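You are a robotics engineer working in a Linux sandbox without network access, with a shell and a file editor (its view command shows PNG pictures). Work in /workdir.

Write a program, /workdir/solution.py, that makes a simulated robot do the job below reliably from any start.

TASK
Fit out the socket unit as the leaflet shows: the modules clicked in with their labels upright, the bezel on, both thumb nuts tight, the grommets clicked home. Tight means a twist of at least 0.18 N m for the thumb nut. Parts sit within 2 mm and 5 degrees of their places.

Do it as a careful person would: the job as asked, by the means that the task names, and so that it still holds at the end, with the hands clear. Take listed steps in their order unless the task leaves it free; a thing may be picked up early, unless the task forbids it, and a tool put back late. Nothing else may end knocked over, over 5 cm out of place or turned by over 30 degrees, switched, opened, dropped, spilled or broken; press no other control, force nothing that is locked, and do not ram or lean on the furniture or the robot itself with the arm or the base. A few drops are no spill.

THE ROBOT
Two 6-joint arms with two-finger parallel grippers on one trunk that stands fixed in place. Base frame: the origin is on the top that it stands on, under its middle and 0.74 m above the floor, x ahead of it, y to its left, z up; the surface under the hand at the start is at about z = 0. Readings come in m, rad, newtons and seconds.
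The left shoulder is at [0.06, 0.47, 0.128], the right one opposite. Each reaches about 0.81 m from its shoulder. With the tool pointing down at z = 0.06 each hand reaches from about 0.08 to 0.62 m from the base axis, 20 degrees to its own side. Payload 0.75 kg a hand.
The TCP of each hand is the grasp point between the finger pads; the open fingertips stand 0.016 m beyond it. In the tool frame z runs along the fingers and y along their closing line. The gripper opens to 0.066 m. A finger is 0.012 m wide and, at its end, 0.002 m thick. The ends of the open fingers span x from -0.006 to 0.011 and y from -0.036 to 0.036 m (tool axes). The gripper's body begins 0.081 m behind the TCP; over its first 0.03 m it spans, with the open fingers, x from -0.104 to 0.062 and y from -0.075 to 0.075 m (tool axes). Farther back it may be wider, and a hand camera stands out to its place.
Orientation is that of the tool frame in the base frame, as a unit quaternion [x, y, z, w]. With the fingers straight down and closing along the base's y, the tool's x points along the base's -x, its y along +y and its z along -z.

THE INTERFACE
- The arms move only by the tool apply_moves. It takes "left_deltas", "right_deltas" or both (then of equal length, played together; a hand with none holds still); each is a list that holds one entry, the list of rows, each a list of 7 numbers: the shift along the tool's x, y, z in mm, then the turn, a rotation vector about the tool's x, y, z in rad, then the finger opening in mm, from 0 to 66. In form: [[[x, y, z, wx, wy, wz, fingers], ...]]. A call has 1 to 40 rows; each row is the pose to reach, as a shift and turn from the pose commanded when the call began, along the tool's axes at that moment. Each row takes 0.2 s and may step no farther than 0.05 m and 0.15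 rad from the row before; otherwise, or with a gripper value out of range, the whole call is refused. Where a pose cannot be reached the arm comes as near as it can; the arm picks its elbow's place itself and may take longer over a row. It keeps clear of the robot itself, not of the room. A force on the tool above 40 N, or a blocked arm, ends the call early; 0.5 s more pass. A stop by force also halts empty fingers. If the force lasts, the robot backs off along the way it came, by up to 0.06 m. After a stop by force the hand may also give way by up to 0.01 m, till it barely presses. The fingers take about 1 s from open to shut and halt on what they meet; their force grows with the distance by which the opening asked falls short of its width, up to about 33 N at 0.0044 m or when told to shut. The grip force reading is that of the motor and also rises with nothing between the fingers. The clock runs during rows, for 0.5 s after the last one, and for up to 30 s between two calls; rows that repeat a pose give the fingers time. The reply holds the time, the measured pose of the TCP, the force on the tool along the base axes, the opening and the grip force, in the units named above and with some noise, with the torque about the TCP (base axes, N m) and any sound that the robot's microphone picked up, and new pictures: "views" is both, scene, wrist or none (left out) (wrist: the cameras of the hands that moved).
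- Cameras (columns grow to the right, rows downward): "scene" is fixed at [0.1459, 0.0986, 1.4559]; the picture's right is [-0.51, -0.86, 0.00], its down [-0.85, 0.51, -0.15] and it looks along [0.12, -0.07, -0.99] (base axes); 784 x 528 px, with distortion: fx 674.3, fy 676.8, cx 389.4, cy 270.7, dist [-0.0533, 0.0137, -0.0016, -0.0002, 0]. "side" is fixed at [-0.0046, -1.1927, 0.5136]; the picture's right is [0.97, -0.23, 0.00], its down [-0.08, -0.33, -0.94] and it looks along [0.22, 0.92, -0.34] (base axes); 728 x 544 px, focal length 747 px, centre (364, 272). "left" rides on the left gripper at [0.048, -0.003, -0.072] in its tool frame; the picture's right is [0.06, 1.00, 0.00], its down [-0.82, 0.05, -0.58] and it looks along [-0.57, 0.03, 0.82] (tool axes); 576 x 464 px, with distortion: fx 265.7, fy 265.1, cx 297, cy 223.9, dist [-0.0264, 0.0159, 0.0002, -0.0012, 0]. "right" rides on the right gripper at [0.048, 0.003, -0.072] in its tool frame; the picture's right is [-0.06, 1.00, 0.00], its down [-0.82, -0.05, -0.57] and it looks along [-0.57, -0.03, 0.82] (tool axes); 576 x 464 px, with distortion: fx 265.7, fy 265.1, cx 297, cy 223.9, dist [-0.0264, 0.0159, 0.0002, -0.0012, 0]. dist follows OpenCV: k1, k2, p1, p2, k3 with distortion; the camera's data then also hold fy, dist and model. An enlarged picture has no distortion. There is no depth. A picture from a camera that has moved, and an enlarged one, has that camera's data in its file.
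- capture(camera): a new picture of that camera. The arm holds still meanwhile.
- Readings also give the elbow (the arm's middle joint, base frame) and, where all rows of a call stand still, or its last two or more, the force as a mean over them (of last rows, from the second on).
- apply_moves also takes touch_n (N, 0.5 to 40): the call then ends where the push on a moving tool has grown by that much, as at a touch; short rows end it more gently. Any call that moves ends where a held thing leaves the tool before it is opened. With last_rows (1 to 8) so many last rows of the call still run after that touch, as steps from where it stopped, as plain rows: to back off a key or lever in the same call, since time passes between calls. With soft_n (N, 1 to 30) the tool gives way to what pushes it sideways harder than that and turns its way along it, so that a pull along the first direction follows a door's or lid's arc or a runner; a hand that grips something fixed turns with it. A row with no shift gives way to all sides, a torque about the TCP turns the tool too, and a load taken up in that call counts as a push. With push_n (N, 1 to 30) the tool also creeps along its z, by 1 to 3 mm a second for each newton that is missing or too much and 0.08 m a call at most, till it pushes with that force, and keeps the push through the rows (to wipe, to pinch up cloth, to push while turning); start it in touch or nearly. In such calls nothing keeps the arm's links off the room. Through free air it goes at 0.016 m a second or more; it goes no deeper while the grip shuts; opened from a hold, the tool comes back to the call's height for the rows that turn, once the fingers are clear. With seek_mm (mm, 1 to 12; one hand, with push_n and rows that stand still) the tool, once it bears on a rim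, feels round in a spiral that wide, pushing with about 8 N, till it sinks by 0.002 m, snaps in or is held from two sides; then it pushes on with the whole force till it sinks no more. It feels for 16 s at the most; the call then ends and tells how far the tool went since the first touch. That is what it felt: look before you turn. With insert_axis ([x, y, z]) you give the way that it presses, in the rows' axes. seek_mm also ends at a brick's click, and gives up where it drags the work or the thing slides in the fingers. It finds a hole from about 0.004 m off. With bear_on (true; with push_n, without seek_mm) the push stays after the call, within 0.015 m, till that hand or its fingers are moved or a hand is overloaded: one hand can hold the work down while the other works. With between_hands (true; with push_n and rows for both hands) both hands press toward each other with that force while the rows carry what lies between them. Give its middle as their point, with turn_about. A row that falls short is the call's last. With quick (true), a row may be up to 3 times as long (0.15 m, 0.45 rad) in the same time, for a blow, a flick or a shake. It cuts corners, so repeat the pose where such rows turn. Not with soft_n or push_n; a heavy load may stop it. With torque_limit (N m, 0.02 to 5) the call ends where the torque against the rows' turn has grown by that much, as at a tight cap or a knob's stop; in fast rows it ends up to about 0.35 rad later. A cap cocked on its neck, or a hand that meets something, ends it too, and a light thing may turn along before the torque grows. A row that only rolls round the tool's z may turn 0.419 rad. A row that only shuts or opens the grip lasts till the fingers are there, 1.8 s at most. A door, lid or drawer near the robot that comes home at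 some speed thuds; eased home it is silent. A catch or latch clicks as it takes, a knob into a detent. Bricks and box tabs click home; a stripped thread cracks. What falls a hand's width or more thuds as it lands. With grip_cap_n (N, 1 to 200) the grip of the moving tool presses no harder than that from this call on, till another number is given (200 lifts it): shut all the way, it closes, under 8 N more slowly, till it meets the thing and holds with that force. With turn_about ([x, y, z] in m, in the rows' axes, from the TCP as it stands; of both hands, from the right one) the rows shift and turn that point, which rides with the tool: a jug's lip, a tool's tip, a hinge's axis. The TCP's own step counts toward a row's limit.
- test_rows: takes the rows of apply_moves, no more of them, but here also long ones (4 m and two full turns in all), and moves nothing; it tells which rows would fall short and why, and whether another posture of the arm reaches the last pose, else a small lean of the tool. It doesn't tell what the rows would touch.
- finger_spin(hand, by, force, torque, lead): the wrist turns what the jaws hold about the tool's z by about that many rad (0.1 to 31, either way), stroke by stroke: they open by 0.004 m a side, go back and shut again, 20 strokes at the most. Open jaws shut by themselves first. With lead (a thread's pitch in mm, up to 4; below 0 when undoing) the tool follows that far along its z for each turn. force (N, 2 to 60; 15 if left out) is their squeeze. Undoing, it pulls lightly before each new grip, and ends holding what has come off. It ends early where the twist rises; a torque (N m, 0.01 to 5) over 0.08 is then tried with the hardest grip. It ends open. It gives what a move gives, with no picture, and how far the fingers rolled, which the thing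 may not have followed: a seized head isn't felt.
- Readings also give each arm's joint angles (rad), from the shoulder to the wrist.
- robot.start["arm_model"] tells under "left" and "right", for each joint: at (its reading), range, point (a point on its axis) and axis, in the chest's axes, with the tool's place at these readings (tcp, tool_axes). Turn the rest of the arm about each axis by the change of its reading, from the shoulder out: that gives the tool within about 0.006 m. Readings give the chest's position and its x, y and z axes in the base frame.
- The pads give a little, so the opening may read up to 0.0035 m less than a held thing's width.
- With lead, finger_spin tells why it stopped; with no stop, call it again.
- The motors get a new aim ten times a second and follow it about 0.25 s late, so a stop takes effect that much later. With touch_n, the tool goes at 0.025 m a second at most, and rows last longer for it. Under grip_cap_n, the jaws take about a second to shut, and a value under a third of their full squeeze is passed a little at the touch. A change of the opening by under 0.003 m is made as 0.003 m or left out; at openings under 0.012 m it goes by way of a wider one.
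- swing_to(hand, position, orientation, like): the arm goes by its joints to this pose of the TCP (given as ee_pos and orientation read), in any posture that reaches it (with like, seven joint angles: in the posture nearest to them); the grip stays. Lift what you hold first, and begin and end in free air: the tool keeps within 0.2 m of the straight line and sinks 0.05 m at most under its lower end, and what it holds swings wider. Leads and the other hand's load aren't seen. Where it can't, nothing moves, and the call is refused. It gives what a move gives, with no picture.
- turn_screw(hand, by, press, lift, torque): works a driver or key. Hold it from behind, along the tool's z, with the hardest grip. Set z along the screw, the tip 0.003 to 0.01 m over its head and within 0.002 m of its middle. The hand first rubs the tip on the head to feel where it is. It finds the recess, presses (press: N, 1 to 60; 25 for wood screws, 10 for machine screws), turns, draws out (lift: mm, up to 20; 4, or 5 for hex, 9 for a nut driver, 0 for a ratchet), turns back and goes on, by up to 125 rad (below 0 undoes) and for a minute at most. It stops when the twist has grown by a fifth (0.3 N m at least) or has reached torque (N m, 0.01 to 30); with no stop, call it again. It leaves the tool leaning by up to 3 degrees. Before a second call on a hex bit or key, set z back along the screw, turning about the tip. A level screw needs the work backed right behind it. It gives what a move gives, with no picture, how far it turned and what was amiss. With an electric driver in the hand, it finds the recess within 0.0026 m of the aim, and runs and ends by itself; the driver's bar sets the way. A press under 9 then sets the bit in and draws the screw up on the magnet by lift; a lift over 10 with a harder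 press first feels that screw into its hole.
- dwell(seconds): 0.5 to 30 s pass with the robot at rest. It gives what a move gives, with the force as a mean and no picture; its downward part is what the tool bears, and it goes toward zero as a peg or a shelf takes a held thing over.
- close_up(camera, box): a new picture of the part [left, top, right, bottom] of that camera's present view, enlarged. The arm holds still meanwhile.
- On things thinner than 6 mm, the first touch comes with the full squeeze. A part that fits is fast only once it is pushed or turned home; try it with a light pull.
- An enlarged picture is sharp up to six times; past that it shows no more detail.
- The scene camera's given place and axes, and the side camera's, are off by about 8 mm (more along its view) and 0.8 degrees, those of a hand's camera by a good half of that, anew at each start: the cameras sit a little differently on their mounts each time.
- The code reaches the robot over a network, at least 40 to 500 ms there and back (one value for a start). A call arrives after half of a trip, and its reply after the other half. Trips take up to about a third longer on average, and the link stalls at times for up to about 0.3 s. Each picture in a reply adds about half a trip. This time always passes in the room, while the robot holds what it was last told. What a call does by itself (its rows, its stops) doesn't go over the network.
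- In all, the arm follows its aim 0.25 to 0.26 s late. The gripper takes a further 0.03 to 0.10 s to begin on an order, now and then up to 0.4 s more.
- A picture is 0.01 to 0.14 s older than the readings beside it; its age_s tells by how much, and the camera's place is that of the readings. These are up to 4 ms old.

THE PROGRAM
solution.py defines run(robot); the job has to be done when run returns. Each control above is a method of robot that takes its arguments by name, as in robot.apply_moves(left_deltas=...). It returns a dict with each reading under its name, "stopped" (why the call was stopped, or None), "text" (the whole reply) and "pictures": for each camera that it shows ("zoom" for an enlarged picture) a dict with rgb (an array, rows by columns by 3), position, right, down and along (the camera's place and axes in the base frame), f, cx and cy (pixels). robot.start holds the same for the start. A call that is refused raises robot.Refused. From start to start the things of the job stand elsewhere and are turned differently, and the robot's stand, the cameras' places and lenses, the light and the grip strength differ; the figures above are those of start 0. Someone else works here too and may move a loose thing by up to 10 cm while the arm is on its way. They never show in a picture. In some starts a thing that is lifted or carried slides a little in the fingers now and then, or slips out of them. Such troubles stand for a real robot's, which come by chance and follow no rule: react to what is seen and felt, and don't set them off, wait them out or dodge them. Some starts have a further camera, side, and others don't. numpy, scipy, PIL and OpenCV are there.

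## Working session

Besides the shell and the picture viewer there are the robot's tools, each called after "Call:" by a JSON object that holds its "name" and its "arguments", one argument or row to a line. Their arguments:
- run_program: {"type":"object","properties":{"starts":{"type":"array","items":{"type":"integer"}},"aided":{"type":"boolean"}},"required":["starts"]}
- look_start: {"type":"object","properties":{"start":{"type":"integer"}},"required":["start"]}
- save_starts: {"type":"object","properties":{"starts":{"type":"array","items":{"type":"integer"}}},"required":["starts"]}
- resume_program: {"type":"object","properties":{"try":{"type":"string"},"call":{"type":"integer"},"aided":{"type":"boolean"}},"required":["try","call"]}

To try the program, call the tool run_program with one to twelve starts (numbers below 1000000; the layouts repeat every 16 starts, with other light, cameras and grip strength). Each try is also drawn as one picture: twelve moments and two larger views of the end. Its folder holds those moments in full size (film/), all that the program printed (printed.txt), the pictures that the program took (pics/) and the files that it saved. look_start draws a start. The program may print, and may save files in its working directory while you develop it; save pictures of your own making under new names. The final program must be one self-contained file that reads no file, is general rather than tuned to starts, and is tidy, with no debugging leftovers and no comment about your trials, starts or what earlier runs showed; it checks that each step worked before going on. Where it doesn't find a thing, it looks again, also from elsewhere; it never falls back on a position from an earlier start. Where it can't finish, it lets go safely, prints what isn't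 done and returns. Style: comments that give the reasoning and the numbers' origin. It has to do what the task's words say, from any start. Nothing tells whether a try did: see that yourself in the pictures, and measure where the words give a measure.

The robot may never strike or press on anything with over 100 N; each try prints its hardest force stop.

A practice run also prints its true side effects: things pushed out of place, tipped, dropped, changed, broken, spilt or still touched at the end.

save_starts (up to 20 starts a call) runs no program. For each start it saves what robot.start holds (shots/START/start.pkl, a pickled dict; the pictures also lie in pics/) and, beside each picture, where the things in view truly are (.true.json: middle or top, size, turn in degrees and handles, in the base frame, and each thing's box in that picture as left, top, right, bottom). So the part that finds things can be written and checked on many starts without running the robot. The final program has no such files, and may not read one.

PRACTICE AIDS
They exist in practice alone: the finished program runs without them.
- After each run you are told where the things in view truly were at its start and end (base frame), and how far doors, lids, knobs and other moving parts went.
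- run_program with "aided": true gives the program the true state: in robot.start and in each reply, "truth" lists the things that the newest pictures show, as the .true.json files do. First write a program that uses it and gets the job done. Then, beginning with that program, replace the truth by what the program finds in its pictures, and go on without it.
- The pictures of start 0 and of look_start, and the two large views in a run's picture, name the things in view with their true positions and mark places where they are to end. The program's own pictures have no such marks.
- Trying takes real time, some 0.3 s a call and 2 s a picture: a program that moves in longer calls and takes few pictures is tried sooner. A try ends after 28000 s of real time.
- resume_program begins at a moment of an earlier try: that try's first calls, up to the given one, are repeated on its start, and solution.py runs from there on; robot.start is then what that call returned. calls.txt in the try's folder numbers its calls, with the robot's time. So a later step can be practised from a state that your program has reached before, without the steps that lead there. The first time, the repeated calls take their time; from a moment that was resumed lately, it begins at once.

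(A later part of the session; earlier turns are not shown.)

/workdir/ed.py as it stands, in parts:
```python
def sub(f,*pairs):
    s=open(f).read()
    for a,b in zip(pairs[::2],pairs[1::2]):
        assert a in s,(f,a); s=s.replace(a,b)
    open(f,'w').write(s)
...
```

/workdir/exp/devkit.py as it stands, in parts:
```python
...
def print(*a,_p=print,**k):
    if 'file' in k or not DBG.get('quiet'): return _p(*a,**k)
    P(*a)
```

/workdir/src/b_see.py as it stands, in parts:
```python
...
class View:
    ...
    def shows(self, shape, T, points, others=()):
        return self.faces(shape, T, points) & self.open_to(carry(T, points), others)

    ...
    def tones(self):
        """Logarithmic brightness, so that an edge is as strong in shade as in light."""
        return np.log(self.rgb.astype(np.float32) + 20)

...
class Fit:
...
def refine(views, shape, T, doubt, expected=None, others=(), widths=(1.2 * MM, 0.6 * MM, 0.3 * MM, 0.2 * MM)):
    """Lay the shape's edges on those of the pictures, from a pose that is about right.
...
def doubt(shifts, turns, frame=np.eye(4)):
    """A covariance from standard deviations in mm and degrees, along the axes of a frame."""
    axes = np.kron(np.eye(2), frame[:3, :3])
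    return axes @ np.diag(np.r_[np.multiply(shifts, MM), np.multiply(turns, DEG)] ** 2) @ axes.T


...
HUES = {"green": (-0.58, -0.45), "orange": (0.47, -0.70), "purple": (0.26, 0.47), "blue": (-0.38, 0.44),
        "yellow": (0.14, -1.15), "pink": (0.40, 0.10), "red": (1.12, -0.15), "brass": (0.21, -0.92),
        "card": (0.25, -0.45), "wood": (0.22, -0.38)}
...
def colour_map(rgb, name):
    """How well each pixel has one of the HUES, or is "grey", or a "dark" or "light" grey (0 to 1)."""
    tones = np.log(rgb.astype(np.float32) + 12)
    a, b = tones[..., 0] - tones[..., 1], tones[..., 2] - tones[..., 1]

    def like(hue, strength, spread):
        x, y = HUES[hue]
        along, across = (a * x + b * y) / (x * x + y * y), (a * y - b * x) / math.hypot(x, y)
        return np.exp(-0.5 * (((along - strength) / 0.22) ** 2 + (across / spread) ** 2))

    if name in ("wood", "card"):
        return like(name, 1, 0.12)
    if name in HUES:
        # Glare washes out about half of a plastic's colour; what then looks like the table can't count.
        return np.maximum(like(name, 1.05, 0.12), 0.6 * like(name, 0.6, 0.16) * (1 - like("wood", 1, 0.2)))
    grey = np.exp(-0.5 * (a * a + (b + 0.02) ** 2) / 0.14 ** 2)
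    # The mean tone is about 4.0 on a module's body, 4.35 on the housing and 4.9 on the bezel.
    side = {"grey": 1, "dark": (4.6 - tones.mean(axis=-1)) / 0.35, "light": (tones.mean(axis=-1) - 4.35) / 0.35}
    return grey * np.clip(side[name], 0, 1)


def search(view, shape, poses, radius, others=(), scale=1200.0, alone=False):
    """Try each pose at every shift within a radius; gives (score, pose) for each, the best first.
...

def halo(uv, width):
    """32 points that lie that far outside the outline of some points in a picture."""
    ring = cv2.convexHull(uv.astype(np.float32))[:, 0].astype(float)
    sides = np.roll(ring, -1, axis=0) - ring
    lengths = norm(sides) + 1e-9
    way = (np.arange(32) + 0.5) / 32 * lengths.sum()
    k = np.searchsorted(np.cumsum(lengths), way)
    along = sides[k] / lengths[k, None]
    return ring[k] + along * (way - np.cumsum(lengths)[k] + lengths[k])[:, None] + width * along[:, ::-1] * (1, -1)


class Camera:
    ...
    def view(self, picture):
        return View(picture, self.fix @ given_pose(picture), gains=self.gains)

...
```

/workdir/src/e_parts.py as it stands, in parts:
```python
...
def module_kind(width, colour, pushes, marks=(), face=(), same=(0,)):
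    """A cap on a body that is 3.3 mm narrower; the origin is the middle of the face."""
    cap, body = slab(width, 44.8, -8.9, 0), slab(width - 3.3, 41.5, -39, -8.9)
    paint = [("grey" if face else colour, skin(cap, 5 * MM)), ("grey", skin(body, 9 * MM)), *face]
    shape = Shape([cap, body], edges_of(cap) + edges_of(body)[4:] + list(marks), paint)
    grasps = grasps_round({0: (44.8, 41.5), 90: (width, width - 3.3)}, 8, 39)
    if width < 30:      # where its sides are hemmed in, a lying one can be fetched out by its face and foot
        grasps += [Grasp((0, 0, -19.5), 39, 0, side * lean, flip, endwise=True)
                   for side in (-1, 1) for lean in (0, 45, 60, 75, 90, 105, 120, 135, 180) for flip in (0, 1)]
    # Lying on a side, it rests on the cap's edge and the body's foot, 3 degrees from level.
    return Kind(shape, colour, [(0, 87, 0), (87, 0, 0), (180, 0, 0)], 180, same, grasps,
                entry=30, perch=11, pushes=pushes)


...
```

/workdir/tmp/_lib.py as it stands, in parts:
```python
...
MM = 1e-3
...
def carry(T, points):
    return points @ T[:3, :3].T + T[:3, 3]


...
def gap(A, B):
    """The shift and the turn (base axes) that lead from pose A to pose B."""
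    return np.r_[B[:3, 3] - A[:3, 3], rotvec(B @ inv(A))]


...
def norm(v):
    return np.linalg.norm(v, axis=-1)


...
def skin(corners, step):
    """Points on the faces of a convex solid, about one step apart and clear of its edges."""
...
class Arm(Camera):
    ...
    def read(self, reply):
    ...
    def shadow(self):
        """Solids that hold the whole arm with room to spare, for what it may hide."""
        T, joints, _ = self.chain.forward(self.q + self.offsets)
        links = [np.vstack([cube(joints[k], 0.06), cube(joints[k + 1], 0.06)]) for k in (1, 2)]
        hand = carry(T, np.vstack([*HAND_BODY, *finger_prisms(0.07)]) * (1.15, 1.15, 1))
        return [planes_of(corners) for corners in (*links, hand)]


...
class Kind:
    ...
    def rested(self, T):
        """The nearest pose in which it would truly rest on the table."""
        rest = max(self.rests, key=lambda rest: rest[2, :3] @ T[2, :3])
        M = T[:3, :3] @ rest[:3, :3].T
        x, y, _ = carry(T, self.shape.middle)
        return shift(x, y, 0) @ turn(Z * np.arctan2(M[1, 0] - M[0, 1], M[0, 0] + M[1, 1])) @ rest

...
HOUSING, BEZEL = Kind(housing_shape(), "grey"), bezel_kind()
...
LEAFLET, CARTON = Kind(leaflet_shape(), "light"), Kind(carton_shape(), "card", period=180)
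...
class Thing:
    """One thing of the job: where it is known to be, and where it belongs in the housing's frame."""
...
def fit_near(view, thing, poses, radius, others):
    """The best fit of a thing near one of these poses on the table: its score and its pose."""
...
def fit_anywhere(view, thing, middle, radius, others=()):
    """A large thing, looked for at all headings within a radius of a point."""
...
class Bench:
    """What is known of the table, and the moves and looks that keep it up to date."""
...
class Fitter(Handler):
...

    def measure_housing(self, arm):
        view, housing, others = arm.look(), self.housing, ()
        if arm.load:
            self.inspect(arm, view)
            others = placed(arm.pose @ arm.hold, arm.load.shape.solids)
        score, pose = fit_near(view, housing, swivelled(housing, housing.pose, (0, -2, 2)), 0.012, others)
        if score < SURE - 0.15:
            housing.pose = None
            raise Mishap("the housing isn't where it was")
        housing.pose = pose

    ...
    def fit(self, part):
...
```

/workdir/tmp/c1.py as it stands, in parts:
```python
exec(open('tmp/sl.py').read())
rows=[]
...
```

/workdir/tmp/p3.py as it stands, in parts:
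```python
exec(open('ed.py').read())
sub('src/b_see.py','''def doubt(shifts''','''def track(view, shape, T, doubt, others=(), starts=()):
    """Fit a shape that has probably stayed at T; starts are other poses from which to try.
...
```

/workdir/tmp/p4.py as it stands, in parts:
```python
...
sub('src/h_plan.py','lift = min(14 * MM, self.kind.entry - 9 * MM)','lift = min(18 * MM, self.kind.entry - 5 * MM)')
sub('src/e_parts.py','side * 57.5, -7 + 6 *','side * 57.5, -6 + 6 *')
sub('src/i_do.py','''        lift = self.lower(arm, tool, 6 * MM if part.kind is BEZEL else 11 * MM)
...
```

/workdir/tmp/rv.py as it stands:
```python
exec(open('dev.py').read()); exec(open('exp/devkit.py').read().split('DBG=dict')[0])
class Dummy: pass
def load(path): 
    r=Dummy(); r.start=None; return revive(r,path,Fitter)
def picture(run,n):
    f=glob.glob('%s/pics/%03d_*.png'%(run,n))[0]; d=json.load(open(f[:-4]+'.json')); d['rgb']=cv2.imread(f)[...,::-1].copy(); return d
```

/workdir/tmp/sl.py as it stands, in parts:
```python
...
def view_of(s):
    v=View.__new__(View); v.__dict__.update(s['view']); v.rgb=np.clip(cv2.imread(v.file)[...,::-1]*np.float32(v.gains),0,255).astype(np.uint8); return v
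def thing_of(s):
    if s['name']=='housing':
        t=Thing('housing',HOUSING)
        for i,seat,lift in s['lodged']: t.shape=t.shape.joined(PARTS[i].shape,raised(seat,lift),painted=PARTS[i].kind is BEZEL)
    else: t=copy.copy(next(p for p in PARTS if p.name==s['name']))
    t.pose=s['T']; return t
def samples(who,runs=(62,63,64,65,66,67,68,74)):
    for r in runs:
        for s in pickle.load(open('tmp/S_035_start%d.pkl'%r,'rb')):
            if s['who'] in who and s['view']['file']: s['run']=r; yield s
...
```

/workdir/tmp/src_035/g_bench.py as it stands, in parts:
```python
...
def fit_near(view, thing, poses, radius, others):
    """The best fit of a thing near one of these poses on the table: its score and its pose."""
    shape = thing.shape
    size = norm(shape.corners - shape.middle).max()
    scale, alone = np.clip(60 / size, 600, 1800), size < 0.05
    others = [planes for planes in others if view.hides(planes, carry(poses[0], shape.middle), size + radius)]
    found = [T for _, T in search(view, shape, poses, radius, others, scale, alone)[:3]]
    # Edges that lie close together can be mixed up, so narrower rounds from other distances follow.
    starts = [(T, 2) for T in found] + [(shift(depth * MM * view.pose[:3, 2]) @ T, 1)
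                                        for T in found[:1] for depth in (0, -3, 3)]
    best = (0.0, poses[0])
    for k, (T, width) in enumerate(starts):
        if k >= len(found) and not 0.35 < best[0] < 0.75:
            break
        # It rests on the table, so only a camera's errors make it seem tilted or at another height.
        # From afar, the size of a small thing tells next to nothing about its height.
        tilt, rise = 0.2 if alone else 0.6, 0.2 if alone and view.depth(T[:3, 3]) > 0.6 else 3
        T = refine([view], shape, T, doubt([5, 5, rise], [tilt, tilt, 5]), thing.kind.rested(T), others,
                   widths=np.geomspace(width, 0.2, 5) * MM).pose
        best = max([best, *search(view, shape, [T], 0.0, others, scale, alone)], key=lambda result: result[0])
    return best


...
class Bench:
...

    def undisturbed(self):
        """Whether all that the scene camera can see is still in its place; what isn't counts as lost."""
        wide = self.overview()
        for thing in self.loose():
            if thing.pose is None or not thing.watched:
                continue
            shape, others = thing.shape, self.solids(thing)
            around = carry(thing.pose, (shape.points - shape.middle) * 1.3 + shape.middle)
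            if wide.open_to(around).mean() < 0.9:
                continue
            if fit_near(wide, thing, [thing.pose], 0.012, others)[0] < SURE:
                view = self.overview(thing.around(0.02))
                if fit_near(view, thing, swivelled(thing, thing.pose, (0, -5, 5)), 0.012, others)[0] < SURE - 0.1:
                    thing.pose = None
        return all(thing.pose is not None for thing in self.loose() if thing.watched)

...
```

```bash
cd /workdir; cat > tmp/ed1.py <<'EOF'
exec(open('ed.py').read())
sub('src/b_see.py','''    if name in ("wood", "card"):
        return like(name, 1, 0.12)
    if name in HUES:
        # Glare washes out about half of a plastic's colour; what then looks like the table can't count.
        return np.maximum(like(name, 1.05, 0.12), 0.6 * like(name, 0.6, 0.16) * (1 - like("wood", 1, 0.2)))
''','''    if name in HUES:
        # Glare washes out about half of a colour; a washed-out plastic mustn't be mixed up with the table.
        washed = 0.6 * like(name, 0.6, 0.16) * (1 if name in ("wood", "card") else 1 - like("wood", 1, 0.2))
        return np.maximum(like(name, 1, 0.12), washed)
''','''    side = {"grey": 1, "dark": (4.6 - tones.mean(axis=-1)) / 0.35, "light": (tones.mean(axis=-1) - 4.35) / 0.35}
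    return grey * np.clip(side[name], 0, 1)''','''    dark = (4.6 - tones.mean(axis=-1)) / 0.35
    side = {"grey": 1, "dark": dark, "glossy": np.maximum(dark, 0.4), "light": 0.7 - dark}
    return grey * np.clip(side[name], 0, 1)''')
sub('src/e_parts.py','''paint = [("grey" if face else colour, skin(cap, 5 * MM)), ("grey", skin(body, 9 * MM)), *face]''','''paint = [("glossy" if face else colour, skin(cap, 5 * MM)), ("glossy", skin(body, 9 * MM)), *face]''')
EOF
python tmp/ed1.py; cat > tmp/c2.py <<'EOF'
exec(open('tmp/sl.py').read())
runs=[int(a) for a in sys.argv[1:]]
for s in samples(['measure'],runs):
    if s['name'] in('housing','bezel'): continue
    v,t=view_of(s),thing_of(s)
    sc,T=fit_near(v,t,s['poses'],s['radius'],s['others'])
    f=refine([v],t.shape,T,doubt([.1]*3,[.1]*3),None,s['others'],[.3*MM]); n=v.shows(t.shape,T,t.shape.points,s['others']).sum()
    print(s['run'],s['call'],s['who'] if len(s['poses'])==5 or s['who']=='spot' else 'other',s['name'].replace(' ','_'),'%.2f %.2f %.1f sup %.2f n %d up %.1f'%(s['score'],sc,norm(carry(T,t.shape.middle)-carry(s['pose'],t.shape.middle))*1000,f.support,n,T[2,2]),flush=True)
EOF
export OMP_NUM_THREADS=1 OPENBLAS_NUM_THREADS=1; timeout 560 python tmp/c2.py 62 63 64 74 > tmp/o1.txt & timeout 560 python tmp/c2.py 65 66 67 68 > tmp/o2.txt; wait; cat tmp/o1.txt tmp/o2.txt > tmp/o.txt; grep measure tmp/o.txt | sort -k6 -n | head -24; echo; grep measure tmp/o.txt | sort -k9 -n | head -12; echo; grep -B1 other tmp/o.txt | grep -v '^--' | paste - - | awk '$19>0.6 || $22>0.5'
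```

```text
68 326 measure charging_module 0.19 0.20 0.0 sup 0.16 n 81 up 1.0
68 239 measure switch_module 0.44 0.41 10.3 sup 0.47 n 99 up 0.1
63 479 measure video_module 0.21 0.49 17.6 sup 0.84 n 97 up 0.1
63 493 measure video_module 0.21 0.49 16.7 sup 0.84 n 97 up 0.1
63 506 measure video_module 0.26 0.49 0.0 sup 0.84 n 97 up 0.1
63 519 measure video_module 0.21 0.49 0.0 sup 0.84 n 97 up 0.1
63 532 measure video_module 0.19 0.49 16.5 sup 0.84 n 97 up 0.1
63 546 measure video_module 0.18 0.49 16.4 sup 0.83 n 97 up 0.1
62 261 measure charging_module 0.17 0.51 0.0 sup 0.84 n 97 up 0.1
62 291 measure charging_module 0.24 0.51 0.0 sup 0.84 n 97 up 0.1
62 249 measure charging_module 0.15 0.52 0.0 sup 0.84 n 97 up 0.1
62 273 measure charging_module 0.23 0.53 19.2 sup 0.84 n 97 up 0.1
74 421 measure video_module 0.17 0.54 35.1 sup 0.83 n 97 up 0.1
74 432 measure video_module 0.15 0.54 17.7 sup 0.83 n 97 up 0.1
74 443 measure video_module 0.16 0.54 17.7 sup 0.83 n 97 up 0.1
74 453 measure video_module 0.19 0.54 18.7 sup 0.83 n 97 up 0.1
74 464 measure video_module 0.19 0.54 18.6 sup 0.83 n 97 up 0.1
74 475 measure video_module 0.18 0.54 18.4 sup 0.83 n 97 up 0.1
74 207 measure switch_module 0.54 0.55 0.0 sup 0.80 n 144 up 1.0
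74 200 measure switch_module 0.53 0.58 0.0 sup 0.80 n 144 up 1.0
74 503 measure video_module 0.48 0.59 0.0 sup 0.82 n 100 up 0.1
65 371 measure laptop_module 0.56 0.60 0.0 sup 0.83 n 97 up 0.1
62 283 measure charging_module 0.59 0.62 0.0 sup 0.83 n 99 up 0.1
63 304 measure charging_module 0.61 0.62 0.0 sup 0.81 n 77 up 1.0

68 326 measure charging_module 0.19 0.20 0.0 sup 0.16 n 81 up 1.0
68 230 measure switch_module 0.60 0.65 3.8 sup 0.40 n 144 up 1.0
68 239 measure switch_module 0.44 0.41 10.3 sup 0.47 n 99 up 0.1
64 958 measure first_grommet 0.78 0.78 0.0 sup 0.73 n 80 up 1.0
64 158 measure second_mains_module 0.77 0.78 0.0 sup 0.74 n 155 up 1.0
74 152 measure second_mains_module 0.83 0.83 0.0 sup 0.74 n 157 up 1.0
62 107 measure first_mains_module 0.82 0.82 0.0 sup 0.75 n 157 up 1.0
63 216 measure switch_module 0.79 0.79 0.0 sup 0.75 n 145 up 1.0
64 218 measure switch_module 0.67 0.67 0.0 sup 0.75 n 141 up 1.0
64 410 measure video_module 0.72 0.78 0.1 sup 0.75 n 101 up 0.1
67 1076 measure second_grommet 0.80 0.80 0.0 sup 0.76 n 77 up 1.0
68 113 measure first_mains_module 0.64 0.64 0.0 sup 0.76 n 155 up 1.0

62 203 measure switch_module 0.79 0.79 0.0 sup 0.79 n 143 up 1.0	62 203 other switch_module 0.71 0.72 0.0 sup 0.45 n 121 up 0.0
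62 302 measure charging_module 0.64 0.66 0.0 sup 0.83 n 99 up 0.1	62 302 other charging_module 0.62 0.64 3.6 sup 0.50 n 98 up -1.0
62 509 measure video_module 0.72 0.77 0.0 sup 0.80 n 101 up 0.1	62 509 other video_module 0.50 0.60 0.0 sup 0.51 n 100 up -1.0
62 835 measure blue_network_module 0.64 0.67 0.0 sup 0.81 n 79 up 1.0	62 835 other blue_network_module 0.51 0.52 0.0 sup 0.56 n 99 up 0.0
63 169 measure second_mains_module 0.75 0.75 0.0 sup 0.82 n 160 up 1.0	63 169 other second_mains_module 0.56 0.64 0.0 sup 0.51 n 123 up 0.1
63 216 measure switch_module 0.79 0.79 0.0 sup 0.75 n 145 up 1.0	63 216 other switch_module 0.74 0.74 4.0 sup 0.45 n 121 up 0.1
63 272 measure charging_module 0.72 0.77 0.0 sup 0.86 n 101 up 0.1	63 272 other charging_module 0.65 0.65 0.0 sup 0.69 n 98 up -1.0
63 422 measure laptop_module 0.69 0.69 0.0 sup 0.83 n 79 up 1.0	63 422 other laptop_module 0.47 0.47 0.0 sup 0.51 n 97 up 0.1
63 581 measure video_module 0.75 0.79 0.0 sup 0.83 n 100 up 0.1	63 581 other video_module 0.52 0.58 0.0 sup 0.52 n 98 up -1.0
63 671 measure blue_network_module 0.63 0.70 0.0 sup 0.85 n 99 up 0.1	63 671 other blue_network_module 0.64 0.65 0.1 sup 0.38 n 99 up -1.0
63 971 measure first_thumb_nut 0.78 0.78 0.0 sup 0.83 n 69 up 1.0	63 971 other first_thumb_nut 0.63 0.64 0.1 sup 0.58 n 36 up -0.0
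63 995 measure first_thumb_nut 0.76 0.77 0.0 sup 0.81 n 68 up 1.0	63 995 other first_thumb_nut 0.60 0.61 2.0 sup 0.44 n 36 up -0.0
64 162 measure second_mains_module 0.79 0.79 0.0 sup 0.79 n 157 up 1.0	64 162 other second_mains_module 0.61 0.69 0.8 sup 0.45 n 121 up 0.0
64 218 measure switch_module 0.67 0.67 0.0 sup 0.75 n 141 up 1.0	64 218 other switch_module 0.61 0.64 3.0 sup 0.34 n 121 up 0.1
64 269 measure charging_module 0.76 0.78 0.0 sup 0.87 n 101 up 0.1	64 269 other charging_module 0.62 0.62 0.0 sup 0.71 n 98 up -1.0
64 410 measure video_module 0.72 0.78 0.1 sup 0.75 n 101 up 0.1	64 410 other video_module 0.62 0.62 0.0 sup 0.67 n 99 up -1.0
64 430 measure video_module 0.71 0.73 0.0 sup 0.78 n 79 up 1.0	64 430 other video_module 0.59 0.59 0.0 sup 0.51 n 102 up 0.1
64 491 measure blue_network_module 0.66 0.72 0.0 sup 0.86 n 99 up 0.1	64 491 other blue_network_module 0.58 0.61 4.6 sup 0.48 n 98 up -1.0
64 512 measure blue_network_module 0.70 0.73 0.0 sup 0.85 n 79 up 1.0	64 512 other blue_network_module 0.58 0.58 0.1 sup 0.56 n 99 up 0.1
64 753 measure first_thumb_nut 0.79 0.79 0.0 sup 0.83 n 69 up 1.0	64 753 other first_thumb_nut 0.60 0.61 0.0 sup 0.47 n 36 up -0.0
64 852 measure second_thumb_nut 0.78 0.79 0.0 sup 0.83 n 68 up 1.0	64 852 other second_thumb_nut 0.63 0.63 0.0 sup 0.44 n 36 up -0.0
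64 958 measure first_grommet 0.78 0.78 0.0 sup 0.73 n 80 up 1.0	64 958 other first_grommet 0.68 0.68 0.0 sup 0.42 n 50 up 0.0
74 108 measure first_mains_module 0.79 0.79 0.0 sup 0.80 n 157 up 1.0	74 108 other first_mains_module 0.57 0.67 0.8 sup 0.53 n 121 up 0.0
74 147 measure second_mains_module 0.74 0.74 0.0 sup 0.77 n 157 up 1.0	74 147 other second_mains_module 0.54 0.65 0.7 sup 0.51 n 120 up 0.1
74 514 measure video_module 0.60 0.66 0.1 sup 0.79 n 102 up 0.1	74 514 other video_module 0.54 0.54 0.0 sup 0.61 n 99 up -1.0
65 144 measure first_mains_module 0.75 0.75 0.0 sup 0.83 n 157 up 1.0	65 144 other first_mains_module 0.55 0.64 1.1 sup 0.49 n 121 up 0.0
65 246 measure switch_module 0.69 0.69 0.0 sup 0.83 n 147 up 1.0	65 246 other switch_module 0.71 0.71 0.0 sup 0.53 n 120 up 0.1
65 393 measure laptop_module 0.72 0.73 0.0 sup 0.83 n 79 up 1.0	65 393 other laptop_module 0.48 0.48 0.0 sup 0.54 n 99 up 0.1
65 492 measure video_module 0.72 0.75 0.0 sup 0.81 n 79 up 1.0	65 492 other video_module 0.60 0.60 0.7 sup 0.51 n 99 up 0.1
65 582 measure blue_network_module 0.66 0.68 0.0 sup 0.82 n 79 up 1.0	65 582 other blue_network_module 0.56 0.56 0.0 sup 0.54 n 99 up 0.1
66 439 measure video_module 0.79 0.81 0.0 sup 0.83 n 80 up 0.1	66 439 other video_module 0.58 0.61 18.5 sup 0.52 n 55 up 0.1
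66 586 measure yellow_network_module 0.79 0.81 0.0 sup 0.85 n 100 up 0.1	66 586 other yellow_network_module 0.57 0.61 0.3 sup 0.63 n 88 up 0.0
66 787 measure first_thumb_nut 0.80 0.81 0.0 sup 0.83 n 68 up 1.0	66 787 other first_thumb_nut 0.61 0.61 0.0 sup 0.42 n 36 up -0.0
66 902 measure second_thumb_nut 0.78 0.79 0.0 sup 0.83 n 69 up 1.0	66 902 other second_thumb_nut 0.64 0.65 0.0 sup 0.56 n 35 up -0.0
67 121 measure first_mains_module 0.77 0.77 0.0 sup 0.82 n 157 up 1.0	67 121 other first_mains_module 0.59 0.66 1.0 sup 0.49 n 121 up 0.0
67 260 measure switch_module 0.74 0.74 0.0 sup 0.82 n 143 up 1.0	67 260 other switch_module 0.68 0.69 4.1 sup 0.38 n 121 up 0.1
67 303 measure charging_module 0.74 0.77 0.0 sup 0.86 n 101 up 0.1	67 303 other charging_module 0.62 0.64 0.0 sup 0.51 n 125 up 0.1
67 408 measure laptop_module 0.75 0.75 0.0 sup 0.83 n 79 up 1.0	67 408 other laptop_module 0.52 0.52 0.0 sup 0.51 n 100 up 0.1
67 455 measure video_module 0.74 0.79 0.0 sup 0.84 n 100 up 0.1	67 455 other video_module 0.46 0.51 15.4 sup 0.53 n 100 up -1.0
67 483 measure video_module 0.71 0.74 0.0 sup 0.84 n 79 up 1.0	67 483 other video_module 0.56 0.57 0.1 sup 0.58 n 103 up 0.1
67 548 measure blue_network_module 0.71 0.77 0.0 sup 0.86 n 99 up 0.1	67 548 other blue_network_module 0.55 0.61 0.0 sup 0.52 n 99 up -1.0
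67 568 measure blue_network_module 0.71 0.73 0.0 sup 0.83 n 78 up 1.0	67 568 other blue_network_module 0.57 0.57 0.0 sup 0.57 n 100 up 0.1
67 572 measure blue_network_module 0.71 0.73 0.0 sup 0.83 n 79 up 1.0	67 572 other blue_network_module 0.57 0.60 0.0 sup 0.55 n 100 up 0.0
67 690 measure audio_module 0.76 0.77 0.0 sup 0.86 n 99 up 0.1	67 690 other audio_module 0.68 0.69 0.2 sup 0.48 n 98 up -1.0
67 936 measure second_thumb_nut 0.77 0.78 0.0 sup 0.83 n 68 up 1.0	67 936 other second_thumb_nut 0.58 0.61 5.4 sup 0.35 n 36 up -0.0
67 1076 measure second_grommet 0.80 0.80 0.0 sup 0.76 n 77 up 1.0	67 1076 other second_grommet 0.72 0.72 0.0 sup 0.48 n 50 up 0.0
68 113 measure first_mains_module 0.64 0.64 0.0 sup 0.76 n 155 up 1.0	68 113 other first_mains_module 0.50 0.61 0.4 sup 0.59 n 120 up 0.1
68 124 measure first_mains_module 0.79 0.79 0.0 sup 0.79 n 155 up 1.0	68 124 other first_mains_module 0.58 0.61 2.8 sup 0.45 n 121 up 0.1
68 183 measure second_mains_module 0.77 0.78 0.0 sup 0.79 n 155 up 1.0	68 183 other second_mains_module 0.57 0.66 4.5 sup 0.45 n 121 up 0.1
68 230 measure switch_module 0.60 0.65 3.8 sup 0.40 n 144 up 1.0	68 230 other switch_module 0.68 0.69 0.0 sup 0.42 n 122 up 0.1
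68 239 measure switch_module 0.44 0.41 10.3 sup 0.47 n 99 up 0.1	68 239 other switch_module 0.75 0.76 0.0 sup 0.84 n 132 up 1.0
68 247 measure switch_module 0.76 0.76 0.0 sup 0.76 n 141 up 1.0	68 247 other switch_module 0.73 0.72 1.2 sup 0.48 n 121 up 0.1
68 301 measure charging_module 0.68 0.71 0.0 sup 0.84 n 99 up 0.1	68 301 other charging_module 0.44 0.61 2.5 sup 0.44 n 98 up -1.0
68 636 measure yellow_network_module 0.77 0.81 0.0 sup 0.85 n 101 up 0.1	68 636 other yellow_network_module 0.61 0.62 0.0 sup 0.45 n 114 up 0.1
68 725 measure audio_module 0.74 0.75 0.0 sup 0.83 n 79 up 1.0	68 725 other audio_module 0.48 0.49 0.0 sup 0.56 n 101 up 0.1
```

```bash
cd /workdir; cat > tmp/ed1.py <<'EOF'
exec(open('ed.py').read())
sub('src/g_bench.py','''        T = refine([view], shape, T, doubt([5, 5, rise], [tilt, tilt, 5]), thing.kind.rested(T), others,
                   widths=np.geomspace(width, 0.2, 5) * MM).pose
        best = max([best, *search(view, shape, [T], 0.0, others, scale, alone)], key=lambda result: result[0])
''','''        fit = refine([view], shape, T, doubt([5, 5, rise], [tilt, tilt, 5]), thing.kind.rested(T), others,
                     widths=np.geomspace(width, 0.2, 5) * MM)
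        best = max([best, (rating(view, shape, fit, others, scale, alone), fit.pose)], key=lambda result: result[0])
''')
sub('src/b_see.py','''def halo(uv, width):''','''def rating(view, shape, fit, others=(), scale=1200.0, alone=False):
    """How sure a fit is (0 to 1): the colours tell what it is, the edges whether it lies exactly so."""
    return np.sqrt(fit.support * max([0.0] + [score for score, _ in search(view, shape, [fit.pose], 0.0, others, scale, alone)]))


def halo(uv, width):''')
EOF
python tmp/ed1.py; cat > tmp/c2.py <<'EOF'
exec(open('tmp/sl.py').read())
runs=[int(a) for a in sys.argv[1:]]
for k,s in enumerate(samples(['measure_housing','spot','undisturbed'],runs)):
    if s['who']=='undisturbed' and k%4 and s['score']>.68: continue
    v,t=view_of(s),thing_of(s)
    sc,T=fit_near(v,t,s['poses'],s['radius'],s['others'])
    print(s['run'],s['call'],s['who']+('Z' if 'zoom' in v.file else ''),s['name'].replace(' ','_'),'%.2f %.2f %.1f'%(s['score'],sc,norm(carry(T,t.shape.middle)-carry(s['pose'],t.shape.middle))*1000),flush=True)
EOF
export OMP_NUM_THREADS=1 OPENBLAS_NUM_THREADS=1; timeout 560 python tmp/c2.py 62 63 64 74 > tmp/o1.txt & timeout 560 python tmp/c2.py 65 66 67 68 > tmp/o2.txt; wait; cat tmp/o1.txt tmp/o2.txt > tmp/o.txt; for w in "measure_housing " "spotZ " "spot " "undisturbed " "undisturbedZ "; do echo $w $(grep -c "$w" tmp/o.txt); grep "$w" tmp/o.txt | sort -k6 -n | head -12; done
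```

```text
measure_housing 226
62 658 measure_housing housing 0.68 0.55 0.0
62 818 measure_housing housing 0.67 0.56 5.3
67 1086 measure_housing housing 0.43 0.60 0.0
67 1098 measure_housing housing 0.45 0.61 0.0
62 767 measure_housing housing 0.63 0.62 0.2
64 692 measure_housing housing 0.79 0.64 0.0
65 942 measure_housing housing 0.64 0.64 0.0
66 187 measure_housing housing 0.78 0.64 0.0
62 740 measure_housing housing 0.69 0.65 1.0
65 352 measure_housing housing 0.70 0.65 0.0
65 428 measure_housing housing 0.75 0.65 0.0
65 529 measure_housing housing 0.73 0.65 0.0
spotZ 155
68 95 spotZ yellow_network_module 0.16 0.18 0.5
63 98 spotZ yellow_network_module 0.17 0.20 0.0
65 96 spotZ yellow_network_module 0.19 0.20 2.4
66 98 spotZ yellow_network_module 0.21 0.21 2.0
67 100 spotZ yellow_network_module 0.19 0.22 2.7
67 99 spotZ yellow_network_module 0.19 0.22 17.8
74 96 spotZ yellow_network_module 0.22 0.23 0.2
68 94 spotZ yellow_network_module 0.24 0.24 0.0
65 97 spotZ yellow_network_module 0.27 0.25 0.0
63 99 spotZ yellow_network_module 0.23 0.26 15.1
64 485 spotZ blue_network_module 0.20 0.30 16.5
64 92 spotZ blue_network_module 0.20 0.30 49.3
spot 0
undisturbed 880
64 479 undisturbed blue_network_module 0.12 0.19 0.0
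66 219 undisturbed second_thumb_nut 0.55 0.43 0.0
66 436 undisturbed second_thumb_nut 0.55 0.43 0.0
66 613 undisturbed second_thumb_nut 0.55 0.43 0.0
66 666 undisturbed second_thumb_nut 0.57 0.43 0.0
66 165 undisturbed second_thumb_nut 0.55 0.44 0.3
66 691 undisturbed second_thumb_nut 0.56 0.44 0.0
66 696 undisturbed second_thumb_nut 0.56 0.44 1.1
66 111 undisturbed second_thumb_nut 0.55 0.45 0.0
66 284 undisturbed second_thumb_nut 0.57 0.45 0.0
66 608 undisturbed second_thumb_nut 0.56 0.45 0.0
66 309 undisturbed second_thumb_nut 0.57 0.46 0.0
undisturbedZ 92
64 480 undisturbedZ blue_network_module 0.06 0.05 11.8
63 167 undisturbedZ audio_module 0.62 0.63 0.0
74 430 undisturbedZ blue_network_module 0.64 0.63 0.0
74 441 undisturbedZ blue_network_module 0.65 0.63 0.0
74 501 undisturbedZ blue_network_module 0.65 0.63 0.0
74 512 undisturbedZ blue_network_module 0.65 0.63 0.0
63 111 undisturbedZ video_module 0.68 0.64 0.0
63 114 undisturbedZ audio_module 0.63 0.64 0.0
63 213 undisturbedZ audio_module 0.64 0.64 0.0
63 267 undisturbedZ video_module 0.69 0.64 0.0
63 301 undisturbedZ audio_module 0.62 0.64 0.0
63 353 undisturbedZ video_module 0.68 0.64 0.0
```

```bash
cd /workdir; grep "spotZ " tmp/o.txt | sort -k6 -n | awk '$6>0.3 && $6<0.68'; echo; grep "undisturbed " tmp/o.txt | awk '{a[int($6*20)]++} END {for(k in a) print k/20,a[k]}' | sort -n; grep "measure_housing " tmp/o.txt | awk '{a[int($6*20)]++} END {for(k in a) print k/20,a[k]}' | sort -n; grep "undisturbedZ " tmp/o.txt | awk '{a[int($6*20)]++} END {for(k in a) print k/20,a[k]}' | sort -n
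```

```text
64 484 spotZ blue_network_module 0.20 0.31 52.9
64 93 spotZ blue_network_module 0.20 0.31 23.4
74 98 spotZ audio_module 0.76 0.61 0.0
63 484 spotZ video_module 0.69 0.63 0.0
63 498 spotZ video_module 0.69 0.63 0.0
63 511 spotZ video_module 0.69 0.63 0.0
63 524 spotZ video_module 0.69 0.63 0.0
63 537 spotZ video_module 0.69 0.63 0.0
63 551 spotZ video_module 0.69 0.63 0.0
68 331 spotZ charging_module 0.62 0.63 0.0
74 95 spotZ blue_network_module 0.65 0.63 0.0
63 96 spotZ video_module 0.69 0.64 0.0
74 92 spotZ charging_module 0.69 0.64 0.0
63 101 spotZ audio_module 0.64 0.65 0.0
65 92 spotZ switch_module 0.79 0.65 0.0
68 92 spotZ video_module 0.76 0.66 0.0
62 255 spotZ charging_module 0.69 0.67 0.0
62 267 spotZ charging_module 0.69 0.67 0.0
62 278 spotZ charging_module 0.68 0.67 0.0
62 297 spotZ charging_module 0.69 0.67 0.0
62 93 spotZ charging_module 0.69 0.67 0.0
68 90 spotZ charging_module 0.75 0.67 0.0
74 91 spotZ switch_module 0.71 0.67 0.0

0.15 1
0.4 7
0.45 8
0.5 4
0.55 106
0.6 261
0.65 308
0.7 110
0.75 46
0.8 13
0.85 16
0.55 2
0.6 6
0.65 50
0.7 99
0.75 65
0.8 4
0.05 1
0.6 24
0.65 35
0.7 22
0.75 10
```

```bash
cd /workdir; ls shots | tr '\n' ' '; ls tmp/*.py | tr '\n' ' '; cat tmp/pall.py
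```

```text
0 1 10 11 12 13 14 15 2 3 4 5 6 7 8 9 tmp/_lib.py tmp/a1.py tmp/a2.py tmp/a3.py tmp/a4.py tmp/a5.py tmp/a6.py tmp/a7.py tmp/a8.py tmp/aim1.py tmp/as1.py tmp/as2.py tmp/as3.py tmp/b1.py tmp/b2.py tmp/b3.py tmp/b4.py tmp/b5.py tmp/b6.py tmp/b7.py tmp/b8.py tmp/b9.py tmp/c1.py tmp/c2.py tmp/c3.py tmp/cal2.py tmp/cart.py tmp/d1.py tmp/d2.py tmp/d3.py tmp/d4.py tmp/d5.py tmp/e.py tmp/ed1.py tmp/f1.py tmp/f2.py tmp/fing.py tmp/fing2.py tmp/l1.py tmp/l2.py tmp/l3.py tmp/l4.py tmp/leaf.py tmp/p1.py tmp/p2.py tmp/p3.py tmp/p4.py tmp/p5.py tmp/pall.py tmp/replay.py tmp/rests.py tmp/rv.py tmp/s1.py tmp/sc1.py tmp/sc2.py tmp/sc3.py tmp/scen.py tmp/side.py tmp/sl.py tmp/t1.py tmp/t2.py tmp/t3.py tmp/t4.py tmp/t5.py tmp/top.py exec(open('tmp/rv.py').read())
from multiprocessing import Pool
Arm.allows=lambda s,T,o: True
F={}
for f in sorted(glob.glob('runs/0[23]*/state_s.pkl')): F[int(f.split('start')[1].split('/')[0])%16]=f
def job(k):
    b=load(F[k]); out=[]
    for p in b.parts:
        t=time.process_time()
        try:
            pl=Plan(b,p); arm,g,way=pl.taking(); pose=p.kind.rested(p.pose)
            c=pl.costs([pose],[g],p.kind.same)[0][0,b.arms.index(arm),0]
            n=np.isfinite(pl.costs([pose],p.kind.grasps,p.kind.same)[0]).sum()
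            out.append('%s %s/%d/%d%s c%.1f n%d'%(p.name[:3]+p.name.split()[-1][:3],arm.name[0],g.yaw,g.lean,'E' if g.width==.039 else '',c,n))
        except Mishap as m: out.append(p.name+' FAIL!!!!')
        p.lift=0.; b.housing.shape=b.assembly()
    return '%d: '%k+' | '.join(out)
with Pool(8) as P_:
    for s in P_.map(job,sorted(F)): print(s)
```

```bash
cd /workdir; cat > tmp/c3.py <<'EOF'
exec(open('tmp/sl.py').read())
for k in range(16):
    st=pickle.load(open('shots/%d/start.pkl'%k,'rb'))
    class R: start=st
    b=Bench(R); wide=b.scene.view(st['pictures']['scene']); wide.blockers=[p for a in b.arms for p in a.shadow()]
    out=[]
    for kind, middle,rad in ((LEAFLET, (0.62, 0.0),.25), (CARTON, (0.62, 0.4),.25), (CARTON, (0.62, -0.4),.25),(HOUSING,(.28,0),.38),(BEZEL,(.28,0),.38)):
        sc,T=fit_anywhere(wide,Thing('x',kind),middle,rad); out.append('%.2f %s'%(sc,None if T is None else T[:2,3]))
    print(k,' | '.join(out),flush=True)
EOF
cat > tmp/c4.py <<'EOF'
exec(open('tmp/sl.py').read())
out=[]
for s in samples(['inspect','sight']):
    v,t=view_of(s),thing_of(s); T=s['T']
    def ev(f): return v.shows(t.shape,f.pose,t.shape.points,s['others']).sum()
    close = refine([v], t.shape, T, s['doubt'], None, s['others'], np.array([0.5, 0.3, 0.2, 0.2]) * MM)
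    wides=[refine([v], t.shape, st, s['doubt'], st, s['others'], np.geomspace(2, 0.2, 5) * MM) for st in [T,*(s['starts'] if close.support<.7 else ())]]
    out.append((s['run'],s['call'],s['who'],s['name'],[(f.support,ev(f),gap(T,f.pose),np.abs(carry(T,t.shape.corners)-carry(f.pose,t.shape.corners)).max()) for f in [close]+wides]))
pickle.dump(out,open('tmp/tr.pkl','wb'))
EOF
export OMP_NUM_THREADS=1 OPENBLAS_NUM_THREADS=1; timeout 560 python tmp/c3.py & timeout 560 python tmp/c4.py; wait
```

```text
0 0.89 [0.56 0.04] | 0.71 [0.68 0.44] | 0.72 [ 0.67 -0.42] | 0.81 [ 0.21 -0.04] | 0.59 [0.63 0.03]
1 0.90 [ 0.6  -0.09] | 0.70 [0.69 0.33] | 0.73 [ 0.69 -0.54] | 0.73 [ 0.25 -0.09] | 0.85 [ 0.47 -0.16]
2 0.74 [ 0.55 -0.01] | 0.68 [0.64 0.48] | 0.69 [ 0.62 -0.38] | 0.77 [0.17 0.06] | 0.46 [ 0.74 -0.15]
3 0.82 [ 0.59 -0.05] | 0.70 [0.66 0.44] | 0.47 [ 0.62 -0.4 ] | 0.76 [ 0.16 -0.06] | 0.82 [0.43 0.04]
4 0.88 [0.55 0.  ] | 0.75 [0.62 0.42] | 0.74 [ 0.63 -0.44] | 0.77 [0.13 0.04] | 0.53 [ 0.61 -0.  ]
5 0.89 [0.61 0.01] | 0.73 [0.69 0.37] | 0.71 [ 0.68 -0.49] | 0.76 [ 0.18 -0.16] | 0.55 [ 0.68 -0.06]
6 0.73 [0.52 0.  ] | 0.00 None | 0.71 [ 0.61 -0.39] | 0.76 [ 0.18 -0.01] | 0.81 [0.41 0.07]
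7 0.82 [0.53 0.02] | 0.00 None | 0.77 [ 0.62 -0.4 ] | 0.78 [0.14 0.  ] | 0.57 [ 0.73 -0.14]
8 0.88 [0.61 0.04] | 0.50 [0.68 0.42] | 0.75 [ 0.68 -0.32] | 0.78 [0.22 0.07] | 0.86 [0.44 0.02]
9 0.88 [ 0.61 -0.01] | 0.69 [0.69 0.44] | 0.71 [ 0.7  -0.42] | 0.75 [ 0.25 -0.  ] | 0.49 [ 0.75 -0.16]
10 0.89 [0.48 0.03] | 0.71 [0.57 0.44] | 0.77 [ 0.55 -0.42] | 0.80 [0.15 0.06] | 0.86 [ 0.36 -0.01]
11 0.89 [0.57 0.11] | 0.50 [0.54 0.54] | 0.74 [ 0.68 -0.33] | 0.70 [0.24 0.04] | 0.48 [0.65 0.08]
12 0.83 [ 0.61 -0.09] | 0.74 [0.68 0.34] | 0.43 [ 0.62 -0.39] | 0.78 [ 0.2  -0.14] | 0.84 [ 0.47 -0.08]
13 0.86 [0.6  0.01] | 0.53 [0.65 0.37] | 0.69 [ 0.68 -0.4 ] | 0.73 [ 0.2 -0. ] | 0.49 [ 0.7  -0.14]
14 0.87 [0.85 0.02] | 0.74 [0.65 0.45] | 0.74 [ 0.63 -0.42] | 0.80 [0.14 0.09] | 0.72 [ 0.35 -0.03]
15 0.45 [ 0.5  -0.07] | 0.00 None | 0.00 None | 0.78 [ 0.17 -0.01] | 0.82 [0.34 0.02]
```

```bash
cd /workdir; cat > tmp/c5.py <<'EOF'
import pickle,numpy as np
np.set_printoptions(precision=1,suppress=True,linewidth=200)
D=pickle.load(open('tmp/tr.pkl','rb')); print(len(D))
for who in ('inspect','sight'):
    c=np.array([d[4][0][0] for d in D if d[2]==who]); print(who,len(c),np.percentile(c,(0,1,5,25,50,75))*100)
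for run,call,who,name,F in D:
    c=F[0]; w=max(F[1:],key=lambda f:f[0]); e=max(F[1:],key=lambda f:(f[0]-.3)*f[1])
    if w[0]>c[0]+.03 or (e[0]-.3)*e[1]>(c[0]-.3)*c[1]*1.08 or c[0]<.5:
        f=lambda f:'%.2f n%d e%.0f d%.1f r%.0f'%(f[0],f[1],(f[0]-.3)*f[1],f[3]*1000,np.linalg.norm(f[2][3:])*57.3)
        print(run,call,who,name[:10].ljust(10),f(c),'|',f(w),'|',f(e) if e is not w else '')
EOF
python tmp/c5.py
```

```text
865
inspect 645 [17.2 36.8 62.3 71.7 77.2 80.4]
sight 220 [46.4 48.2 51.4 59.6 65.5 70.6]
62 131 sight housing    0.53 n80 e19 d0.9 r0 | 0.59 n84 e25 d2.2 r0 | 
62 168 inspect first main 0.38 n146 e11 d3.2 r1 | 0.74 n146 e64 d5.7 r1 | 
62 176 sight housing    0.50 n149 e30 d0.9 r0 | 0.51 n149 e31 d0.8 r0 | 
62 316 inspect charging m 0.74 n83 e36 d0.7 r0 | 0.85 n81 e44 d2.1 r3 | 
62 428 inspect laptop mod 0.31 n79 e1 d0.9 r1 | 0.83 n49 e26 d5.5 r12 | 0.83 n75 e40 d4.0 r0
62 468 inspect laptop mod 0.61 n85 e27 d1.1 r2 | 0.75 n55 e25 d11.8 r22 | 0.61 n85 e26 d1.1 r2
62 542 inspect video modu 0.60 n83 e25 d0.3 r0 | 0.68 n53 e20 d12.1 r22 | 0.62 n83 e27 d0.4 r1
62 587 inspect video modu 0.66 n56 e20 d1.8 r1 | 0.69 n47 e18 d11.7 r16 | 0.68 n81 e31 d17.2 r31
62 611 inspect video modu 0.36 n53 e3 d3.1 r1 | 0.84 n49 e26 d7.1 r1 | 
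62 818 inspect blue netwo 0.25 n83 e-4 d3.5 r2 | 0.75 n53 e24 d19.7 r30 | 
62 1097 inspect blue netwo 0.44 n83 e11 d3.0 r2 | 0.50 n55 e11 d15.4 r30 | 0.49 n85 e16 d7.0 r2
63 310 inspect charging m 0.59 n61 e18 d2.4 r3 | 0.83 n63 e34 d1.4 r1 | 
63 443 sight housing    0.60 n206 e62 d0.3 r0 | 0.65 n204 e71 d0.9 r1 | 
63 722 sight housing    0.63 n242 e80 d0.6 r0 | 0.69 n241 e95 d0.9 r0 | 
63 877 inspect audio modu 0.62 n62 e20 d2.6 r3 | 0.81 n63 e32 d1.4 r1 | 
63 884 sight housing    0.55 n196 e49 d2.4 r1 | 0.68 n196 e75 d4.9 r1 | 
63 902 inspect audio modu 0.64 n63 e22 d0.5 r1 | 0.69 n59 e23 d3.6 r7 | 0.69 n60 e23 d3.7 r7
63 1219 inspect first grom 0.55 n67 e17 d2.6 r4 | 0.80 n67 e34 d1.2 r1 | 
63 1269 inspect first grom 0.56 n65 e17 d2.0 r3 | 0.77 n67 e31 d1.1 r0 | 
64 120 sight housing    0.46 n137 e22 d1.1 r1 | 0.47 n129 e22 d1.2 r0 | 
64 126 sight housing    0.47 n130 e22 d0.3 r0 | 0.46 n131 e22 d0.2 r0 | 
64 369 inspect laptop mod 0.69 n83 e33 d0.4 r1 | 0.73 n53 e23 d9.3 r23 | 0.69 n83 e33 d0.4 r1
64 382 inspect laptop mod 0.63 n83 e27 d0.9 r1 | 0.79 n53 e26 d9.7 r23 | 0.64 n83 e28 d1.0 r1
64 452 inspect video modu 0.65 n83 e29 d0.2 r0 | 0.72 n53 e22 d8.3 r20 | 0.65 n83 e29 d0.2 r0
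64 452 sight housing    0.49 n347 e67 d0.3 r0 | 0.49 n347 e67 d0.3 r0 | 
64 456 inspect video modu 0.64 n83 e28 d0.7 r2 | 0.80 n47 e24 d14.7 r33 | 0.71 n81 e33 d1.4 r2
64 526 inspect blue netwo 0.68 n85 e32 d0.3 r1 | 0.75 n55 e25 d9.7 r22 | 0.68 n85 e32 d0.3 r1
64 545 inspect blue netwo 0.62 n85 e27 d1.0 r2 | 0.77 n55 e26 d9.9 r23 | 0.64 n81 e28 d7.4 r18
64 648 inspect audio modu 0.53 n80 e18 d6.9 r4 | 0.84 n79 e43 d1.4 r1 | 
64 877 inspect first thum 0.65 n52 e18 d0.7 r2 | 0.84 n48 e26 d1.6 r5 | 
64 1018 inspect first grom 0.52 n60 e13 d3.5 r7 | 0.73 n62 e27 d1.0 r0 | 
65 160 sight housing    0.59 n109 e31 d0.9 r0 | 0.62 n109 e35 d2.3 r1 | 
65 301 inspect charging m 0.54 n80 e19 d5.2 r4 | 0.83 n77 e41 d1.5 r1 | 
65 335 inspect charging m 0.68 n83 e32 d0.4 r1 | 0.73 n53 e23 d12.8 r23 | 0.68 n83 e32 d0.4 r1
65 347 inspect charging m 0.66 n83 e30 d0.3 r1 | 0.74 n53 e24 d12.9 r23 | 0.69 n83 e32 d2.3 r3
65 410 inspect laptop mod 0.62 n83 e27 d0.4 r1 | 0.66 n59 e22 d12.6 r23 | 0.63 n83 e27 d0.4 r1
65 423 inspect laptop mod 0.66 n83 e30 d0.4 r0 | 0.77 n53 e25 d12.8 r23 | 0.67 n83 e31 d2.5 r4
65 452 inspect video modu 0.17 n86 e-11 d0.9 r2 | 0.76 n83 e38 d3.9 r0 | 
65 475 inspect video modu 0.30 n77 e0 d1.0 r1 | 0.81 n79 e40 d2.6 r0 | 
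65 524 inspect video modu 0.67 n83 e31 d0.4 r0 | 0.75 n53 e24 d12.7 r23 | 0.67 n83 e31 d2.7 r4
65 608 inspect blue netwo 0.65 n83 e29 d0.6 r1 | 0.76 n53 e25 d12.8 r23 | 0.69 n83 e32 d2.5 r3
65 692 inspect yellow net 0.65 n83 e29 d1.4 r2 | 0.79 n55 e27 d12.4 r22 | 0.65 n86 e30 d3.2 r4
65 719 inspect audio modu 0.79 n83 e41 d0.6 r1 | 0.82 n64 e33 d2.3 r3 | 
65 747 inspect audio modu 0.66 n83 e30 d1.0 r1 | 0.70 n53 e21 d12.5 r23 | 0.66 n83 e30 d1.0 r1
65 758 inspect audio modu 0.61 n83 e26 d0.8 r2 | 0.80 n53 e27 d12.8 r23 | 
66 190 sight housing    0.48 n123 e22 d2.2 r1 | 0.48 n123 e22 d2.3 r1 | 
66 415 inspect laptop mod 0.69 n89 e35 d0.5 r1 | 0.74 n58 e26 d11.2 r21 | 0.60 n86 e26 d6.9 r11
66 476 inspect video modu 0.27 n85 e-3 d2.7 r1 | 0.84 n88 e48 d2.7 r1 | 
66 489 inspect video modu 0.63 n87 e29 d0.3 r0 | 0.67 n80 e30 d8.6 r18 | 
66 542 inspect blue netwo 0.46 n88 e14 d2.6 r5 | 0.84 n88 e48 d1.8 r0 | 
66 800 sight housing    0.62 n240 e77 d1.3 r0 | 0.67 n243 e90 d1.0 r0 | 
66 819 sight housing    0.64 n237 e80 d1.0 r0 | 0.68 n237 e89 d1.2 r0 | 0.67 n238 e89 d1.1 r0
66 822 sight housing    0.62 n276 e88 d0.8 r0 | 0.66 n277 e100 d1.8 r0 | 
67 134 sight housing    0.53 n73 e17 d1.4 r1 | 0.54 n75 e18 d1.7 r1 | 
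67 957 inspect first thum 0.65 n54 e19 d4.2 r11 | 0.84 n49 e27 d1.9 r1 | 
68 201 sight housing    0.50 n163 e32 d0.6 r0 | 0.48 n163 e30 d0.6 r0 | 
68 365 inspect charging m 0.63 n83 e27 d0.5 r1 | 0.78 n34 e16 d12.7 r23 | 0.63 n83 e28 d0.5 r1
68 422 inspect laptop mod 0.50 n83 e16 d2.5 r5 | 0.84 n79 e42 d2.2 r0 | 
68 464 inspect laptop mod 0.63 n83 e27 d0.7 r1 | 0.77 n54 e25 d20.1 r34 | 0.63 n83 e27 d0.7 r1
68 491 inspect video modu 0.50 n83 e17 d1.9 r5 | 0.82 n79 e41 d1.5 r0 | 
68 539 inspect video modu 0.61 n83 e26 d0.1 r0 | 0.80 n47 e24 d20.0 r34 | 0.61 n81 e25 d6.3 r11
68 600 inspect blue netwo 0.69 n83 e32 d1.3 r2 | 0.76 n53 e25 d12.2 r22 | 0.69 n83 e32 d1.2 r2
68 613 inspect blue netwo 0.65 n83 e29 d0.7 r1 | 0.72 n83 e35 d1.6 r3 | 
68 681 inspect yellow net 0.65 n83 e29 d0.9 r1 | 0.80 n47 e24 d20.1 r34 | 0.64 n83 e28 d0.8 r1
68 709 inspect audio modu 0.52 n82 e18 d5.6 r5 | 0.83 n79 e42 d1.9 r0 | 
68 1018 sight housing    0.67 n468 e172 d1.3 r0 | 0.70 n474 e189 d1.9 r1 | 
68 1130 inspect first grom 0.30 n55 e0 d6.4 r12 | 0.78 n59 e28 d1.9 r0 | 
74 123 sight housing    0.54 n88 e21 d0.6 r0 | 0.57 n88 e24 d0.6 r0 | 
74 300 inspect charging m 0.65 n83 e29 d1.0 r1 | 0.76 n55 e25 d19.5 r32 | 
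```

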